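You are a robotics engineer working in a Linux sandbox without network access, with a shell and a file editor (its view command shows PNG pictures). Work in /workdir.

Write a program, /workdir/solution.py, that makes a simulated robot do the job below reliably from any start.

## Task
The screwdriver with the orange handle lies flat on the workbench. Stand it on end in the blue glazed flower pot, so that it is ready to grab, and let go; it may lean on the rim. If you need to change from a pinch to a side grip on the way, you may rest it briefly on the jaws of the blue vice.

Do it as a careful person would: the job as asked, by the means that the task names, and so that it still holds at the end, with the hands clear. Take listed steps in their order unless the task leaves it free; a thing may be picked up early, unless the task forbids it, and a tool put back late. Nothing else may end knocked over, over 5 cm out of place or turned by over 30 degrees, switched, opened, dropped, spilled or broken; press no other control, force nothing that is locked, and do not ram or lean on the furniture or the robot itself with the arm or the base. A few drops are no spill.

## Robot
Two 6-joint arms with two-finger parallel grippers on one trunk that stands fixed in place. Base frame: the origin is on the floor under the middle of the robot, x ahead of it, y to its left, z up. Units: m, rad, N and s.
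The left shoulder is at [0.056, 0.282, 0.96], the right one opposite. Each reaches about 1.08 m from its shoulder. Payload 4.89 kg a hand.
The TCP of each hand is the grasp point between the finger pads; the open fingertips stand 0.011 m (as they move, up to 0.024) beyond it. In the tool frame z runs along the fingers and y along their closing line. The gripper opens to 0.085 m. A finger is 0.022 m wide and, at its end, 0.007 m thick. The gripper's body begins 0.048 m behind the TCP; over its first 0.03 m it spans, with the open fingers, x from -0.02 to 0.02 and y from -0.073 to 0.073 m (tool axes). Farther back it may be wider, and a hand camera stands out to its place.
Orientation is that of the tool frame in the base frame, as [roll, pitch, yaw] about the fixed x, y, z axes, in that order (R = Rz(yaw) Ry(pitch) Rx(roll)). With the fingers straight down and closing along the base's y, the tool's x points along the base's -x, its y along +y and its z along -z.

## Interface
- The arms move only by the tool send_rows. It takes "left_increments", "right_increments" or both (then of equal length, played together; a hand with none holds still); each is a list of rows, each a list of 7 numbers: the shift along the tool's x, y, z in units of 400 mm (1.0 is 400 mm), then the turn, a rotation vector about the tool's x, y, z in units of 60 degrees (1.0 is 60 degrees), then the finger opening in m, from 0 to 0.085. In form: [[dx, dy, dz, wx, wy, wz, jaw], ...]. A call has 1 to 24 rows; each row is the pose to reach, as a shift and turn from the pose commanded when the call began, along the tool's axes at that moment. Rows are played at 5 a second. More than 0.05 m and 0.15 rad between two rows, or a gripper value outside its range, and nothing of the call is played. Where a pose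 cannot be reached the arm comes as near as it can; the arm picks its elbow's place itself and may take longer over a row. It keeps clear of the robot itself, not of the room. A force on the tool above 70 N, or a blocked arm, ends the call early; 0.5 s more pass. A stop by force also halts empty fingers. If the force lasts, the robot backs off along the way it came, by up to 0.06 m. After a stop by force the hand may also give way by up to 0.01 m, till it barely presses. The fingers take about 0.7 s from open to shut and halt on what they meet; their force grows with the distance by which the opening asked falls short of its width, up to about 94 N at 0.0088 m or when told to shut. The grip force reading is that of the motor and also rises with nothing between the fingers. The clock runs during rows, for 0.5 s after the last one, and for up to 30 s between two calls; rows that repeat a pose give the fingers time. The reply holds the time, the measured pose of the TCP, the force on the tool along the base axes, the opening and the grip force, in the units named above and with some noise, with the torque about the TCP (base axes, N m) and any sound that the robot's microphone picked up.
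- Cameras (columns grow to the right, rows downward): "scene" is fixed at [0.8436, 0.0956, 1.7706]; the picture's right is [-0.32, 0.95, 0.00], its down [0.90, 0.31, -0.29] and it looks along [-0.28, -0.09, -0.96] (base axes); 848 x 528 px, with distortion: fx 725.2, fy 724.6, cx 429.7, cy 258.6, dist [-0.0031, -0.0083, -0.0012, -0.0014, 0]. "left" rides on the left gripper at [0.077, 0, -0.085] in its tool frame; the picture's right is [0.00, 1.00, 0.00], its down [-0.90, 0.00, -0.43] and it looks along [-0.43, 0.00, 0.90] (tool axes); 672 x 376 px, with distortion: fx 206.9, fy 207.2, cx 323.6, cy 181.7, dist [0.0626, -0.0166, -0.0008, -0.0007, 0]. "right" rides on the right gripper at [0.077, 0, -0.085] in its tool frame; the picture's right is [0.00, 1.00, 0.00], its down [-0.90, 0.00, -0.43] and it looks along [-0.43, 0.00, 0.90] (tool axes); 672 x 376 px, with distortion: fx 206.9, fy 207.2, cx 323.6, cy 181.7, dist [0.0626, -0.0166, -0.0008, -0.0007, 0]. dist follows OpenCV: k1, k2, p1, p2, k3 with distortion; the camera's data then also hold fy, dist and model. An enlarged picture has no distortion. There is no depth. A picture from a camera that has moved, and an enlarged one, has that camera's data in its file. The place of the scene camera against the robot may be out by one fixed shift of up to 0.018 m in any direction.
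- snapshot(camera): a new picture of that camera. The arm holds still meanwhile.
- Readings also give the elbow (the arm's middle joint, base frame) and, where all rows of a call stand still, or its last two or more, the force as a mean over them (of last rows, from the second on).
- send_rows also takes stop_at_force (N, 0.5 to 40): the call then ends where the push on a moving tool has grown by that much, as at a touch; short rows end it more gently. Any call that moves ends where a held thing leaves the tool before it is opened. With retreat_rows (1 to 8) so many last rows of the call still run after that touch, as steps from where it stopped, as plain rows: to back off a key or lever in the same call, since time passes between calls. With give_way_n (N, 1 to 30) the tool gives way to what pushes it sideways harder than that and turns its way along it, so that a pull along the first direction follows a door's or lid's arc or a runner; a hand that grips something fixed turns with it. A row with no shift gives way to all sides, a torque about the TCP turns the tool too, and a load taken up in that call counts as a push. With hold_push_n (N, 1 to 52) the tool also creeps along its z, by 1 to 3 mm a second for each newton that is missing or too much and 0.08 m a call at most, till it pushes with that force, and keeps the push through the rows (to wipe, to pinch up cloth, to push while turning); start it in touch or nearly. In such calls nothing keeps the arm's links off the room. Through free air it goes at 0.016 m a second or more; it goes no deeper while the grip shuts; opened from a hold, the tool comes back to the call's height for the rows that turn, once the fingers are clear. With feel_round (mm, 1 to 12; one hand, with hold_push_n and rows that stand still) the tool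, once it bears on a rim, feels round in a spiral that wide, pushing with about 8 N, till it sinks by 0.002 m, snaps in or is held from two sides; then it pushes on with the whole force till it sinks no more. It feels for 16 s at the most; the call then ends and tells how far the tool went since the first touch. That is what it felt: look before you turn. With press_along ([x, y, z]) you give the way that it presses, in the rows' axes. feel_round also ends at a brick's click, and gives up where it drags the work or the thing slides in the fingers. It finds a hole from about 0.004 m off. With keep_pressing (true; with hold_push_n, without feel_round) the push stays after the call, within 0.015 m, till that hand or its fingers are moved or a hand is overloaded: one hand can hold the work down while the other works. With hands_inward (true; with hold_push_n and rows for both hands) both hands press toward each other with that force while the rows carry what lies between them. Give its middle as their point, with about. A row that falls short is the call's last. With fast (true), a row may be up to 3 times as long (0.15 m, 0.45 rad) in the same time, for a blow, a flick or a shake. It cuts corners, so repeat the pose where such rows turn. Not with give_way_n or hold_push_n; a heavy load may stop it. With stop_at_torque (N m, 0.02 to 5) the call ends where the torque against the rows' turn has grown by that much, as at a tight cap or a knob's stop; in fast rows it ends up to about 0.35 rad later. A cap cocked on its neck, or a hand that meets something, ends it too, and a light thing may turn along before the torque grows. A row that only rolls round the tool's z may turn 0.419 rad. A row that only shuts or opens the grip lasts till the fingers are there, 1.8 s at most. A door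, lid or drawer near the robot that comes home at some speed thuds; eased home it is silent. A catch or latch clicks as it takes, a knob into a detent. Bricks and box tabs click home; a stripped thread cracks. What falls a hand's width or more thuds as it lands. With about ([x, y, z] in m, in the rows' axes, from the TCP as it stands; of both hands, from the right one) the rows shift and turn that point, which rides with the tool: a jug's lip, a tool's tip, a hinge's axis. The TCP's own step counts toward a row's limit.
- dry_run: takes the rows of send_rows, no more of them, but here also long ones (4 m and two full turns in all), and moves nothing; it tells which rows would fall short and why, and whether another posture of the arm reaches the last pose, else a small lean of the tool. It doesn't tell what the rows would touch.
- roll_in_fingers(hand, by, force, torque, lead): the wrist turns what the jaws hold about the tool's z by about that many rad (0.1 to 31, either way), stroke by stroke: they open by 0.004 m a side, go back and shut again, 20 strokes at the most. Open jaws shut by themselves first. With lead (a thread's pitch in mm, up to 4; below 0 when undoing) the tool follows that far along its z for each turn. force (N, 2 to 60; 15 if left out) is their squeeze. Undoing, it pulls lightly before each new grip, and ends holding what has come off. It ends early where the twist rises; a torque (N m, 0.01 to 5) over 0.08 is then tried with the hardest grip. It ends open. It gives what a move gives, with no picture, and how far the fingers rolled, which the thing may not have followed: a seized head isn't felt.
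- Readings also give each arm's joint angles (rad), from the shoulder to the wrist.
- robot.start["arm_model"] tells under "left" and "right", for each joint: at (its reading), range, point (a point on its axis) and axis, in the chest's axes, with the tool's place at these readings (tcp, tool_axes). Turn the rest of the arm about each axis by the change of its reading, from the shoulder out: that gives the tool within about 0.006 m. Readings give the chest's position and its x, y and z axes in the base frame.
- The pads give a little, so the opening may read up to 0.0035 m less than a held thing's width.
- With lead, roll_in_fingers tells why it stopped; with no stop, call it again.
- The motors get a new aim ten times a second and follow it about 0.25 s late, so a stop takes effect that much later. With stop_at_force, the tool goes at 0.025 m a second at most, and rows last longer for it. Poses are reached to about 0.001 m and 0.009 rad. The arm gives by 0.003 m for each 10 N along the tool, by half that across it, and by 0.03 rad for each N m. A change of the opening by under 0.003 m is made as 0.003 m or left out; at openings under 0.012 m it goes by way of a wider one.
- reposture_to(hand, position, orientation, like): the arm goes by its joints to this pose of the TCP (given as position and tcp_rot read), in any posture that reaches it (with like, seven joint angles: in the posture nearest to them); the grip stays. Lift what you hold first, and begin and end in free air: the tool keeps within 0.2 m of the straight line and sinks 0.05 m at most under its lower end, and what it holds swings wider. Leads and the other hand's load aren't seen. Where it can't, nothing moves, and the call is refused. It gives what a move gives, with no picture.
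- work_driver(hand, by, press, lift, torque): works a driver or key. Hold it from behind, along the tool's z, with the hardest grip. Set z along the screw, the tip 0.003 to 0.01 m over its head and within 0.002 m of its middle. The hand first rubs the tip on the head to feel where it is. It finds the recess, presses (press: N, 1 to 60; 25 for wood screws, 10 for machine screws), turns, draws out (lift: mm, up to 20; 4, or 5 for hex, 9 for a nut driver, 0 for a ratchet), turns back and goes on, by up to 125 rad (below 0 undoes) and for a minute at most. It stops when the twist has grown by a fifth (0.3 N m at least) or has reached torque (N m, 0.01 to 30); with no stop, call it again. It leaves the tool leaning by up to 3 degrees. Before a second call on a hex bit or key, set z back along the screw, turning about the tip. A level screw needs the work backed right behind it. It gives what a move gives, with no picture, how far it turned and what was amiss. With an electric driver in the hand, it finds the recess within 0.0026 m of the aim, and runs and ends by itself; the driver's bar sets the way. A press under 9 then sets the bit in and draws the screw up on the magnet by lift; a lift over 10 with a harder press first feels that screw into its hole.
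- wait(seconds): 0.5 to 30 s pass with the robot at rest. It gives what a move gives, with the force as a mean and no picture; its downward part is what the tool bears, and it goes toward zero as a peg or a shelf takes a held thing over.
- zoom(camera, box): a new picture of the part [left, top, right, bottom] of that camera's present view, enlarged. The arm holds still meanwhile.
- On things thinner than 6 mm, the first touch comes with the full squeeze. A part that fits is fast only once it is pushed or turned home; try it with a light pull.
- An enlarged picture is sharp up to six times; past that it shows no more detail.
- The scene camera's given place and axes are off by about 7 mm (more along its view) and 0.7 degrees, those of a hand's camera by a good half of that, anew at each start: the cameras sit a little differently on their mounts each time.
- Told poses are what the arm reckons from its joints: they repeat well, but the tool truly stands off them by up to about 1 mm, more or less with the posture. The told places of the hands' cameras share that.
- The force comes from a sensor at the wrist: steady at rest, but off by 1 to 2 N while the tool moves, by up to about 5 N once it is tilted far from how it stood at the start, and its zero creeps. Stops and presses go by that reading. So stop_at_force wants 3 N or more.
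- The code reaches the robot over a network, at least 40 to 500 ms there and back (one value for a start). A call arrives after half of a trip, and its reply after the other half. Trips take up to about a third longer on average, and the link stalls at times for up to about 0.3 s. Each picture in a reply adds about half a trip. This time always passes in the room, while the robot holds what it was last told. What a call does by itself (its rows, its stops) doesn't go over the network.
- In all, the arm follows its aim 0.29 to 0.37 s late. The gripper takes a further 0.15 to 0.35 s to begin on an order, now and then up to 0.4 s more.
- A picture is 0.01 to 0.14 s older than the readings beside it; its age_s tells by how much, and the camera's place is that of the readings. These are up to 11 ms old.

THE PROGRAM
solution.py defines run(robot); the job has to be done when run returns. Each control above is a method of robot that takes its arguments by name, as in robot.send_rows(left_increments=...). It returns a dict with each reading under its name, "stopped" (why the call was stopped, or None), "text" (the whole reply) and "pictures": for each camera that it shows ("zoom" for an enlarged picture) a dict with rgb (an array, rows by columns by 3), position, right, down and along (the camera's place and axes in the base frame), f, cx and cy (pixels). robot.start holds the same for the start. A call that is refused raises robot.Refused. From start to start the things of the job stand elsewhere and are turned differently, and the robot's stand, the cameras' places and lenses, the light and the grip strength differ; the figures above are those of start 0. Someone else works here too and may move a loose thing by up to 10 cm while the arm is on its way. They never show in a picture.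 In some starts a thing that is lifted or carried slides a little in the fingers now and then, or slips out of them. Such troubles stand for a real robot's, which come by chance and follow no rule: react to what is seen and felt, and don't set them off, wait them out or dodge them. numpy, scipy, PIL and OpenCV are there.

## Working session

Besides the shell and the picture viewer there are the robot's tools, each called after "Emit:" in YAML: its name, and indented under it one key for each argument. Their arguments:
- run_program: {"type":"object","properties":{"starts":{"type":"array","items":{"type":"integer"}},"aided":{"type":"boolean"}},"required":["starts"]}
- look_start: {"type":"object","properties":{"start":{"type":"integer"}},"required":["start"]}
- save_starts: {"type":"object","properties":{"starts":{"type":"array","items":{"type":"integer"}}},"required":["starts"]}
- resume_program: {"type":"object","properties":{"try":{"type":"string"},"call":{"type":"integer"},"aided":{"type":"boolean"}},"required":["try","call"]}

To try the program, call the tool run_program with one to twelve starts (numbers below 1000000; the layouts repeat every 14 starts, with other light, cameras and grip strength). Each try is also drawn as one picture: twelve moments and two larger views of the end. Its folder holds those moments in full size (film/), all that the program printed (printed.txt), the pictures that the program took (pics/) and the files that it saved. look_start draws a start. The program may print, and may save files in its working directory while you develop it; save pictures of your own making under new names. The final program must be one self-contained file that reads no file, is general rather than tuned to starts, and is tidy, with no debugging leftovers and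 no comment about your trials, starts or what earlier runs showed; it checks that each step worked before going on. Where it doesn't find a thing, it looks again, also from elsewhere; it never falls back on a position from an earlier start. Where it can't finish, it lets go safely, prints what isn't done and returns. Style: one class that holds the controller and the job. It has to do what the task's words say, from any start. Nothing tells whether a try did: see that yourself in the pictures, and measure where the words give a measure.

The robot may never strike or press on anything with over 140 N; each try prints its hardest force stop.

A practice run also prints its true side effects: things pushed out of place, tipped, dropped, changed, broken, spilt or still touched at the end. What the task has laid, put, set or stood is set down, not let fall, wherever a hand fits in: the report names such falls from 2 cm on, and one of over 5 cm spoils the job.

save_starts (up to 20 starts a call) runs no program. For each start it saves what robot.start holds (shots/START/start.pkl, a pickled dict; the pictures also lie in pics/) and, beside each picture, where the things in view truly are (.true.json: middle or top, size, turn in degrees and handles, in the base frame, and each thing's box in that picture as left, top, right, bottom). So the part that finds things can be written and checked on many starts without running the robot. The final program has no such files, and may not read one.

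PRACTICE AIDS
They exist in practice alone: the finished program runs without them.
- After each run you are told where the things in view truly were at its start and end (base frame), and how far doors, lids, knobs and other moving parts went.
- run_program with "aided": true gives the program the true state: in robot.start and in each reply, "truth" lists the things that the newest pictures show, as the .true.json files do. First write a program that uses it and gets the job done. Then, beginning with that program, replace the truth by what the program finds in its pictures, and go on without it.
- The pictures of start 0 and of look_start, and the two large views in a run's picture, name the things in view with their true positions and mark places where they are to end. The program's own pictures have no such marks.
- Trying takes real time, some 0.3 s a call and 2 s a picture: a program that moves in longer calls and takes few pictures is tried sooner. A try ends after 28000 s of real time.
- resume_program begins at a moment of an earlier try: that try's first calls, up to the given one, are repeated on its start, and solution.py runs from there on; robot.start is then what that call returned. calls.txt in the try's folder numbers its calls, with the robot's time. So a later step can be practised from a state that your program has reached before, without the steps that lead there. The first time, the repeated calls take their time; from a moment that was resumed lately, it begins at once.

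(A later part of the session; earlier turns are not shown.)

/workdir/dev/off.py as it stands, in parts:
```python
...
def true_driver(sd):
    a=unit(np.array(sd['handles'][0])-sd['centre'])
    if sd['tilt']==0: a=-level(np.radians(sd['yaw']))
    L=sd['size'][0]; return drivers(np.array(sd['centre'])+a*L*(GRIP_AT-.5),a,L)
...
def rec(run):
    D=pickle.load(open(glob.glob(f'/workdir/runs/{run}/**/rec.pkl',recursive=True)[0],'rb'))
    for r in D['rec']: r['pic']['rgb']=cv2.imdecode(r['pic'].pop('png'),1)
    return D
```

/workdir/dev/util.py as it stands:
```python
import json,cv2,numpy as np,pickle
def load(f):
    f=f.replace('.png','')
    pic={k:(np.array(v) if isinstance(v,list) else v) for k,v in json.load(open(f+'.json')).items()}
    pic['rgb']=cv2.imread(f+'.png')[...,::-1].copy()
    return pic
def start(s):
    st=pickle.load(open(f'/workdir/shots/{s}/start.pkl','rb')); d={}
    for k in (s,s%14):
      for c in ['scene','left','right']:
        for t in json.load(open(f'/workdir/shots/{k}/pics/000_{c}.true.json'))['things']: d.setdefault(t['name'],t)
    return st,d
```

```bash
cd /workdir && for s in 0 1 2 3 4 5 6 7 8 9 11 12; do echo == $s; grep -E 'MOVED|SEAT|END|left the tool|stands_in_pot \(np.True|line_up|plan_grip' runs/011_start$s/log.txt | sed -e 's/cross screwdriver/sd/; s/, dtype=float32//; s/array//g' | uniq | cut -c1-150 | head -12; done; cd dev; python3 mv.py 011_start6:set_in_pot; python3 - <<'E'
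from off import *
for run in ('011_start6','011_start8','011_start12'):
    D=rec(run); print(run,[(i,r['cam'][0],r['where'][0][:6]) for i,r in enumerate(D['rec'])][:34])
E
```

```text
== 0
plan_grip (0.34, 'left', ([40.,  0.]))
line_up [30.  0.]
MOVED blue pot [0.745, 0.193, 0.888] [0.748, 0.195, 0.888] 5.0 5.0
SEAT lean 34 tip [-24.1 -12.6  11.9]
MOVED sd [0.774, 0.211, 0.979] [0.769, 0.208, 0.973] -150.0 -150.0
stands_in_pot (np.True_, (([0.86, 0.92, 0.64, 1.  ]), ([36, 45, 30, 33])))
END lean 41 tip [-35.4 -20.1  12.9]
== 1
plan_grip (0.8, 'right', ([40.,  0.]))
MOVED sd [0.903, -0.301, 0.896] [0.85, -0.228, 0.896] -14.0 -17.0
plan_grip (0.17, 'right', ([40.,  0.]))
line_up [345.  20.]
SEAT lean 35 tip [-23.4   7.6  11.4]
MOVED sd [0.83, -0.062, 0.97] [0.825, -0.061, 0.963] 166.0 172.0
stands_in_pot (np.True_, (([1.  , 0.95, 0.65, 0.96]), ([354,  21, 330, 345])))
END lean 43 tip [-39.7   5.1  12.8]
== 2
plan_grip (2.15, 'right', ([40.,  0.]))
line_up [ 180. -100.]
MOVED blue pot [0.967, 0.197, 0.881] [0.97, 0.201, 0.881] -19.0 -17.0
SEAT lean 37 tip [28.6  5.6  8.6]
MOVED sd [0.941, 0.203, 0.962] [0.943, 0.204, 0.959] 5.0 3.0
stands_in_pot (np.True_, (([0.63, 0.3 , 0.19, 0.82]), ([189, 183, 174, 186])))
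END lean 37 tip [30.6  4.8  5.6]
== 3
plan_grip (1.88, 'left', ([10.,  0.]))
  #16 t23.9 l n4 [0.7469, -0.0324, 0.9621] w0.0156 f2 F[-0.6, -0.3, -0.1] stopped in row 4 (left hand): the held thing left the tool 
PRINT Starting over: the left hand did not arrive (stopped in row 4 (left hand): the held thing left the tool; the commanded pose is now the measured 
MOVED sd [0.745, -0.09, 0.901] [0.71, -0.087, 0.894] -93.0 -81.0
plan_grip (1.05, 'left', ([40.,  0.]))
line_up [0. 0.]
SEAT lean 23 tip [1.4 1.  1.2]
MOVED sd [0.83, 0.108, 0.975] [0.822, 0.108, 0.964] 179.0 -177.0
stands_in_pot (np.True_, (([1.  , 0.74, 0.49, 0.81]), ([  0,   6, 345,   6])))
END lean 35 tip [-25.   -3.5  -0. ]
== 4
plan_grip (0.31, 'right', ([40.,  0.]))
MOVED sd [0.798, -0.151, 0.902] [0.802, -0.235, 0.9] -13.0 -24.0
plan_grip (0.3, 'right', ([40.,  0.]))
line_up [300.  20.]
SEAT lean 27 tip [-6.3  3.9  4.7]
MOVED sd [0.856, -0.071, 0.977] [0.856, -0.064, 0.968] 121.0 121.0
stands_in_pot (np.True_, (([0.9 , 0.92, 0.01, 0.93]), ([291, 294, 273, 288])))
END lean 35 tip [-11.7  21.6   2.9]
== 5
plan_grip (1.85, 'right', ([10.,  0.]))
MOVED sd [0.904, -0.31, 0.902] [0.954, -0.322, 0.902] -61.0 -60.0
plan_grip (0.92, 'right', ([30.,  0.]))
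line_up [30.  0.]
MOVED blue pot [0.829, -0.115, 0.892] [0.833, -0.113, 0.892] -139.0 -140.0
SEAT lean 36 tip [-24.8 -10.7  11.8]
MOVED sd [0.858, -0.097, 0.977] [0.855, -0.101, 0.971] -152.0 -146.0
stands_in_pot (np.True_, (([0.97, 0.89, 0.15, 0.88]), ([36, 36, 45, 33])))
END lean 43 tip [-33.1 -24.9  13.7]
== 6
plan_grip (2.17, 'right', ([20.,  0.]))
MOVED sd [0.903, -0.103, 0.892] [0.952, -0.062, 0.892] 94.0 90.0
plan_grip (3.47, 'right', ([40.,  5.]))
plan_grip (3.86, 'right', ([40., 10.]))
  #33 t45.2 r n24 [0.8463, 0.1311, 1.0633] w0.0170 f2 F[0.5, -2.7, -0.2] stopped in row 15 (right hand): the held thing left the tool 
PRINT Starting over: the right hand did not arrive (stopped in row 15 (right hand): the held thing left the tool; the commanded pose is now the measur
MOVED sd [0.953, -0.061, 0.942] [0.817, 0.18, 0.892] 88.0 153.0
plan_grip (3.15, 'left', ([0., 0.]))
line_up [15.  0.]
line_up [0. 0.]
line_up [30.  0.]
line_up [0. 0.]
== 7
plan_grip (1.76, 'left', ([40.,  0.]))
line_up [225.  40.]
MOVED blue pot [0.912, 0.172, 0.881] [0.909, 0.169, 0.881] 110.0 110.0
SEAT lean 35 tip [21.8 15.2  9.3]
MOVED sd [0.891, 0.148, 0.963] [0.894, 0.15, 0.96] 43.0 46.0
stands_in_pot (np.True_, (([0.16, 0.88, 0.  , 0.9 ]), ([228, 216,   0, 213])))
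END lean 40 tip [26.8 24.6 11.3]
== 8
plan_grip (1.7, 'left', ([40.,  0.]))
  #19 t29.3 l n13 [0.8001, 0.3501, 1.0871] w0.0109 f2 F[0.0, -0.2, -0.6] stopped in row 10 (left hand): the held thing left the tool 
PRINT Starting over: the left hand did not arrive (stopped in row 10 (left hand): the held thing left the tool; the commanded pose is now the measured
MOVED sd [0.793, 0.139, 0.944] [0.859, 0.283, 0.894] -27.0 -48.0
plan_grip (1.39, 'right', ([40.,  0.]))
plan_grip (5.26, 'right', ([10.,  0.]))
END lean 90 tip [ 181.3 -100.8   15. ]
== 9
plan_grip (2.57, 'right', ([40., -5.]))
line_up [270.  60.]
MOVED blue pot [0.906, 0.065, 0.894] [0.907, 0.062, 0.894] 83.0 84.0
SEAT lean 35 tip [-1.  28.2  7.3]
MOVED sd [0.906, 0.034, 0.976] [0.906, 0.038, 0.973] 89.0 94.0
stands_in_pot (np.True_, (([0.5 , 0.28, 0.31, 0.94]), ([273, 255, 264, 255])))
END lean 41 tip [-6.4 38.2 10. ]
== 11
plan_grip (1.3, 'right', ([30.,  0.]))
line_up [120. -60.]
SEAT lean 37 tip [ 20.9 -23.5   9.4]
stands_in_pot (np.True_, (([1.  , 0.21, 0.87, 0.33]), ([111, 117, 123, 126])))
END lean 38 tip [ 22.  -26.6   8.8]
== 12
plan_grip (1.16, 'right', ([40.,  0.]))
MOVED sd [0.776, -0.062, 0.887] [0.855, -0.11, 0.887] 102.0 104.0
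plan_grip (5.28, 'right', ([10.,  0.]))
line_up [120. -40.]
line_up [ 90. -40.]
line_up [120. -40.]
MOVED blue pot [0.84, 0.148, 0.876] [0.838, 0.152, 0.876] 97.0 97.0
SEAT lean 36 tip [ 15.5 -28.5  10.1]
MOVED sd [0.825, 0.177, 0.965] [0.829, 0.176, 0.962] -61.0 -61.0
stands_in_pot (np.True_, (([1.  , 0.27, 0.97, 0.95]), ([111, 105, 108, 117])))
END lean 39 tip [ 21.5 -33.3  10.4]
011_start6 [(0, 's', 'survey'), (1, 'l', 'survey'), (2, 'r', 'survey'), (3, 'r', 'approa'), (4, 'l', 'follow'), (5, 'r', 'pick_u'), (6, 's', 'survey'), (7, 'l', 'survey'), (8, 'r', 'survey'), (9, 'r', 'approa'), (10, 'l', 'follow'), (11, 'r', 'approa'), (12, 'l', 'follow'), (13, 'r', 'pick_u'), (14, 'r', 'pick_u'), (15, 'r', 'pick_u'), (16, 's', 'survey'), (17, 'l', 'survey'), (18, 'r', 'survey'), (19, 'l', 'approa'), (20, 'r', 'follow'), (21, 'l', 'pick_u'), (22, 'l', 'pick_u'), (23, 'l', 'pick_u'), (24, 'l', 'line_u'), (25, 'l', 'set_in'), (26, 's', 'survey'), (27, 'l', 'survey'), (28, 'r', 'survey'), (29, 'l', 'line_u'), (30, 'l', 'set_in'), (31, 's', 'survey'), (32, 'l', 'survey'), (33, 'r', 'survey')]
011_start8 [(0, 's', 'survey'), (1, 'l', 'survey'), (2, 'r', 'survey'), (3, 'l', 'approa'), (4, 'r', 'follow'), (5, 'l', 'pick_u'), (6, 'l', 'pick_u'), (7, 'l', 'pick_u'), (8, 's', 'survey'), (9, 'l', 'survey'), (10, 'r', 'survey'), (11, 'l', 'search'), (12, 'r', 'search'), (13, 'l', 'search'), (14, 'r', 'search'), (15, 's', 'survey'), (16, 'l', 'survey'), (17, 'r', 'survey'), (18, 'l', 'search'), (19, 'r', 'search'), (20, 'l', 'search'), (21, 'r', 'search'), (22, 's', 'survey'), (23, 'l', 'survey'), (24, 'r', 'survey'), (25, 'l', 'search'), (26, 'r', 'search'), (27, 'l', 'search'), (28, 'r', 'search'), (29, 's', 'survey'), (30, 'l', 'survey'), (31, 'r', 'survey'), (32, 'r', 'approa'), (33,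 'l', 'follow')]
011_start12 [(0, 's', 'survey'), (1, 'l', 'survey'), (2, 'r', 'survey'), (3, 'r', 'approa'), (4, 'r', 'pick_u'), (5, 's', 'survey'), (6, 'l', 'survey'), (7, 'r', 'survey'), (8, 'r', 'approa'), (9, 'l', 'follow'), (10, 'r', 'pick_u'), (11, 'r', 'pick_u'), (12, 'r', 'pick_u'), (13, 'r', 'line_u'), (14, 'l', 'follow'), (15, 'r', 'set_in'), (16, 's', 'survey'), (17, 'l', 'survey'), (18, 'r', 'survey'), (19, 'r', 'line_u'), (20, 'l', 'follow'), (21, 'r', 'set_in'), (22, 's', 'survey'), (23, 'l', 'survey'), (24, 'r', 'survey'), (25, 'r', 'line_u'), (26, 'l', 'follow'), (27, 'r', 'set_in'), (28, 'r', 'set_in'), (29, 'r', 'set_in'), (30, 'r', 'let_go'), (31, 'r', 'set_in'), (32, 's', 'survey'), (33, 'l', 'survey')]
```

View /workdir/runs/011_start8/film.png

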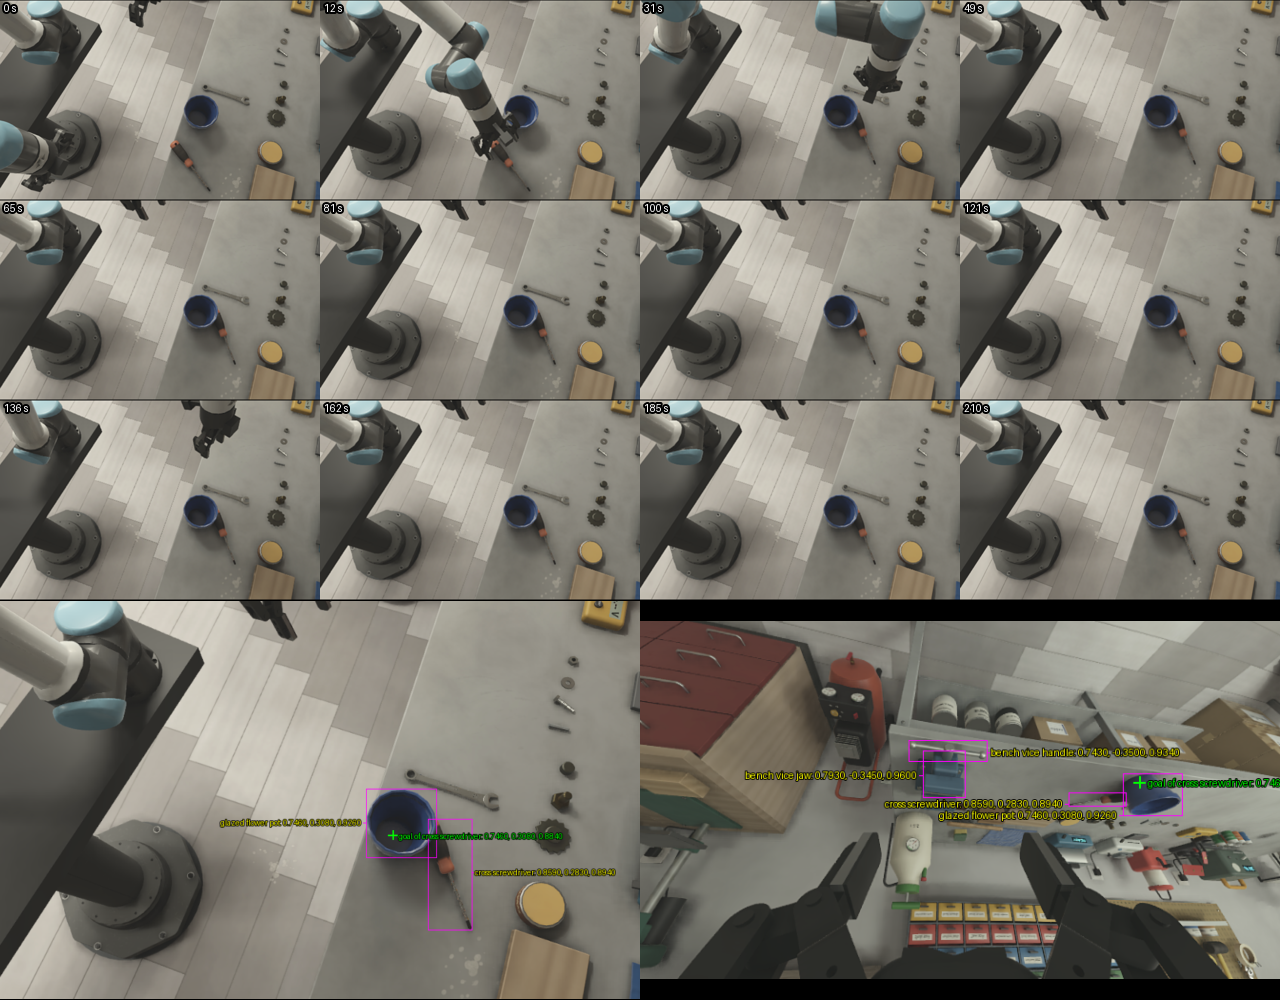

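```bash
cd /workdir && grep -v ' pic ' runs/011_start3/log.txt | sed -n '16,60p' | cut -c1-190; cd dev; python3 - <<'E'
from off import *
for s in (0,1,2,3,4,5,7,9,11,12):
    D=rec(f'011_start{s}')
    for r in [r for r in D['rec'] if r['where'][0]=='let_go']+[D['rec'][-1]]:
        t=r['T']['cross screwdriver']; d=true_driver(t); print(s,{k:t[k] for k in ('size','tilt','foot_top_z')},round(np.degrees(np.arccos(d[5])),1),round(t['foot_top_z'][0]-r['T']['blue pot']['top'][2],3),end='  ')
    print()
D=rec('011_start3'); print([(i,r['cam'][0],r['where'][0][:6]) for i,r in enumerate(D['rec'])]); print(D['rec'][9]['T']['cross screwdriver'])
E
python3 mv.py 011_start3:7,10,12,13,14,15 011_start6:16,19,23,24,25 011_start12:5,13,15,25
```

```text
  #14 t21.5 l n6 [0.7473, -0.0323, 0.9125] w0.0312 f83 F[-0.4, -0.6, 0.5]  
  #15 t22.4 l n1 [0.7473, -0.0323, 0.9125] w0.0312 f83 F[-0.5, -0.7, 0.5]  
  #16 t23.9 l n4 [0.7469, -0.0324, 0.9621] w0.0156 f2 F[-0.6, -0.3, -0.1] stopped in row 4 (left hand): the held thing left the tool 
PRINT Starting over: the left hand did not arrive (stopped in row 4 (left hand): the held thing left the tool; the commanded pose is now the measured one).
GET_CLEAR
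  #17 t26.3 l n8 [0.7467, -0.0318, 1.0721] w0.0000 f66 F[-0.8, -0.1, 0.1]  
PRINT Starting over: the screwdriver slipped out of the fingers.
GET_CLEAR
  #18 t27.9 l n1 [0.7467, -0.0317, 1.0721] w0.0580 f0 F[-0.9, 0.0, -0.2]  
  #19 t29.6 l n5 [0.7461, -0.0322, 1.1407] w0.0580 f0 F[-1.0, 0.1, 0.2]  
SURVEY
  #20 t33.8 l n17 [0.5198, 0.4197, 1.2496] w0.0580 f0 F[0.5, -1.7, 1.6]  
MOVED cross screwdriver [0.745, -0.09, 0.901] [0.71, -0.087, 0.894] -93.0 -81.0
locate_pot err [-2.6  1.7  5.1 -1.3] shift [ 8.  14.4 -0. ]
stands_in_pot (np.False_, (array([0., 0., 0.], dtype=float32), array([0, 0, 0])))
PICK_UP
find_lying_driver grip err [-2.1  1.4  5.7] tip err [-0.6  0.3 22.9] dL 0.4
plan_grip (1.05, 'left', array([40.,  0.]))
  #24 t39.3 l n18 [0.6987, -0.0271, 1.0375] w0.0580 f0 F[-2.7, -0.9, 1.3]  
find_lying_driver grip err [ 0.7 -2.1  4.2] tip err [ 0.6  3.1 21.4] dL -7.8
follow_pot err [-2.6  1.7  5.1 -1.3]
  #28 t41.9 l n5 [0.7008, -0.0301, 0.9615] w0.0580 f0 F[-2.9, -1.5, 1.5]  
  #30 t44.8 l n9 [0.7016, -0.0296, 0.9216] w0.0580 f0 F[-3.7, -1.5, 1.6]  
  #32 t47.7 l n17 [0.7016, -0.0297, 0.9081] w0.0580 f0 F[-3.3, -1.2, 3.0] stopped in row 10 (left hand): TOUCH 
  #33 t48.9 l n2 [0.7015, -0.0299, 0.9123] w0.0580 f0 F[-3.2, -1.3, 0.6]  
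  #34 t51.9 l n6 [0.7014, -0.0299, 0.9125] w0.0312 f77 F[-3.3, -1.2, 0.8]  
  #35 t52.8 l n1 [0.7014, -0.0299, 0.9125] w0.0312 f76 F[-3.3, -1.2, 0.8]  
  #36 t54.4 l n4 [0.7013, -0.03, 0.9627] w0.0312 f76 F[-3.3, -1.4, -0.8]  
follow_held None est [-8.9 -0.2 18.4] 34.7 true [-4.3 -0.7 12.7] 47.4 grip err [-0.5 -0.1 -7.3] tip err [ 0.5 -0.3 25.7] dL -0.6 pot err [-2.6  1.7  5.1 -1.3]
SET_IN_POT
  #38 t58.7 l n16 [0.852, 0.1101, 1.1452] w0.0312 f76 F[0.2, -0.7, -1.3]  
follow_held None est [-8.9 -0.7 18. ] 32.4 true [-3.6 -0.1 12.5] 47.3 grip err [ 6.5 -0.5 -4.1] tip err [-24.4  -1.9  18.9] dL -0.6 pot err [-2.6  1.7  5.1 -1.3]
follow_pot err [ 4.6 -1.8  5.  -1.3]
line_up [0. 0.]
  #40 t60.2 l n2 [0.8591, 0.1078, 1.1445] w0.0312 f76 F[0.3, -1.2, -0.7]  
follow_held None est [-8.5 -0.4 17.9] 31.7 true [-3.6  0.1 13. ] 46.7 grip err [ 6.3 -0.4 -2.7] tip err [-27.6  -3.2  16.4] dL -0.6 pot err [ 4.6 -1.8  5.  -1.3]
  #42 t63.5 l n11 [0.8563, 0.1073, 1.091] w0.0312 f76 F[0.2, -0.8, -0.2]  
follow_held None est [-8.9 -0.1 18.1] 33.2 true [-3.8  0.7 13.5] 46.5 grip err [ 6.4 -0.7 -2.3] tip err [-23.9  -1.2  14. ] dL -0.6 pot err [ 4.4 -1.3  6.6 -1.4]
  #44 t66.8 l n10 [0.8442, 0.1081, 1.0466] w0.0312 f77 F[-0.2, -1.0, -0.8]  
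follow_held None est [-8.5 -0.3 18.1] 34.5 true [-3.7 -0.2 13. ] 47.6 grip err [ 6.3 -0.1 -3.1] tip err [-23.6  -3.3  13.2] dL -0.6 pot err [ 4.9 -1.1  4.1 -1.1]
  #46 t70.3 l n24 [0.8431, 0.1074, 1.0354] w0.0312 f76 F[0.6, -0.9, -0.5] stopped in row 13 (left hand): TOUCH 
LET_GO  est [-8.5 -0.3 18.1] 34.5 true [-3.6  0.5 13.3] 46.8 grip err [ 6.2 -0.8 -2.9] tip err [-21.4  -0.7  13.2] dL -0.6 pot err [ 5.1  0.  -3.1  0.1]
SEAT lean 23 tip [1.4 1.  1.2]
  #48 t74.1 l n10 [0.8432, 0.1075, 1.0353] w0.0704 f0 F[0.1, -1.1, 1.3]  
  #49 t76.3 l n7 [0.8226, 0.1074, 1.1417] w0.0704 f0 F[0.5, -0.8, 0.6]  
0 {'size': [0.204, 0.034, 0.031], 'tilt': 57, 'foot_top_z': [0.884, 1.075]} 34.5 -0.004  0 {'size': [0.204, 0.034, 0.031], 'tilt': 50, 'foot_top_z': [0.883, 1.062]} 40.9 -0.005  
1 {'size': [0.189, 0.031, 0.028], 'tilt': 59, 'foot_top_z': [0.88, 1.059]} 34.8 -0.006  1 {'size': [0.189, 0.031, 0.028], 'tilt': 49, 'foot_top_z': [0.881, 1.044]} 42.9 -0.005  
2 {'size': [0.193, 0.032, 0.029], 'tilt': 98, 'foot_top_z': [0.874, 1.051]} 36.7 -0.007  2 {'size': [0.193, 0.032, 0.029], 'tilt': 95, 'foot_top_z': [0.871, 1.047]} 36.7 -0.01  
3 {'size': [0.191, 0.032, 0.029], 'tilt': 113, 'foot_top_z': [0.882, 1.069]} 23.2 -0.009  3 {'size': [0.191, 0.032, 0.029], 'tilt': 124, 'foot_top_z': [0.876, 1.053]} 35.2 -0.015  
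4 {'size': [0.189, 0.031, 0.028], 'tilt': 98, 'foot_top_z': [0.885, 1.07]} 26.9 -0.008  4 {'size': [0.189, 0.031, 0.028], 'tilt': 98, 'foot_top_z': [0.881, 1.056]} 35.4 -0.012  
5 {'size': [0.193, 0.032, 0.029], 'tilt': 57, 'foot_top_z': [0.887, 1.067]} 35.8 -0.005  5 {'size': [0.193, 0.032, 0.029], 'tilt': 50, 'foot_top_z': [0.887, 1.055]} 43.2 -0.005  
7 {'size': [0.189, 0.031, 0.029], 'tilt': 66, 'foot_top_z': [0.873, 1.053]} 34.7 -0.008  7 {'size': [0.189, 0.031, 0.029], 'tilt': 60, 'foot_top_z': [0.873, 1.046]} 39.7 -0.008  
9 {'size': [0.195, 0.032, 0.029], 'tilt': 77, 'foot_top_z': [0.884, 1.067]} 35.2 -0.01  9 {'size': [0.195, 0.032, 0.029], 'tilt': 68, 'foot_top_z': [0.884, 1.062]} 40.6 -0.01  
11 {'size': [0.194, 0.032, 0.029], 'tilt': 73, 'foot_top_z': [0.867, 1.048]} 36.9 -0.009  11 {'size': [0.194, 0.032, 0.029], 'tilt': 70, 'foot_top_z': [0.867, 1.045]} 38.3 -0.009  
12 {'size': [0.207, 0.034, 0.031], 'tilt': 68, 'foot_top_z': [0.867, 1.063]} 35.9 -0.009  12 {'size': [0.207, 0.034, 0.031], 'tilt': 63, 'foot_top_z': [0.867, 1.057]} 38.8 -0.009  
[(0, 's', 'survey'), (1, 'l', 'survey'), (2, 'r', 'survey'), (3, 'l', 'approa'), (4, 'l', 'pick_u'), (5, 'l', 'pick_u'), (6, 's', 'survey'), (7, 'l', 'survey'), (8, 'r', 'survey'), (9, 'l', 'approa'), (10, 'r', 'follow'), (11, 's', 'follow'), (12, 'l', 'pick_u'), (13, 'l', 'pick_u'), (14, 'l', 'pick_u'), (15, 'l', 'line_u'), (16, 'l', 'set_in'), (17, 'l', 'set_in'), (18, 'l', 'set_in'), (19, 'l', 'let_go'), (20, 'l', 'set_in'), (21, 's', 'survey'), (22, 'l', 'survey'), (23, 'r', 'survey')]
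{'name': 'cross screwdriver', 'centre': [0.71, -0.087, 0.894], 'size': [0.191, 0.032, 0.029], 'yaw': -81.0, 'tilt': 173, 'foot_top_z': [0.868, 0.919], 'handles': [[0.702, -0.036, 0.9]]}
```

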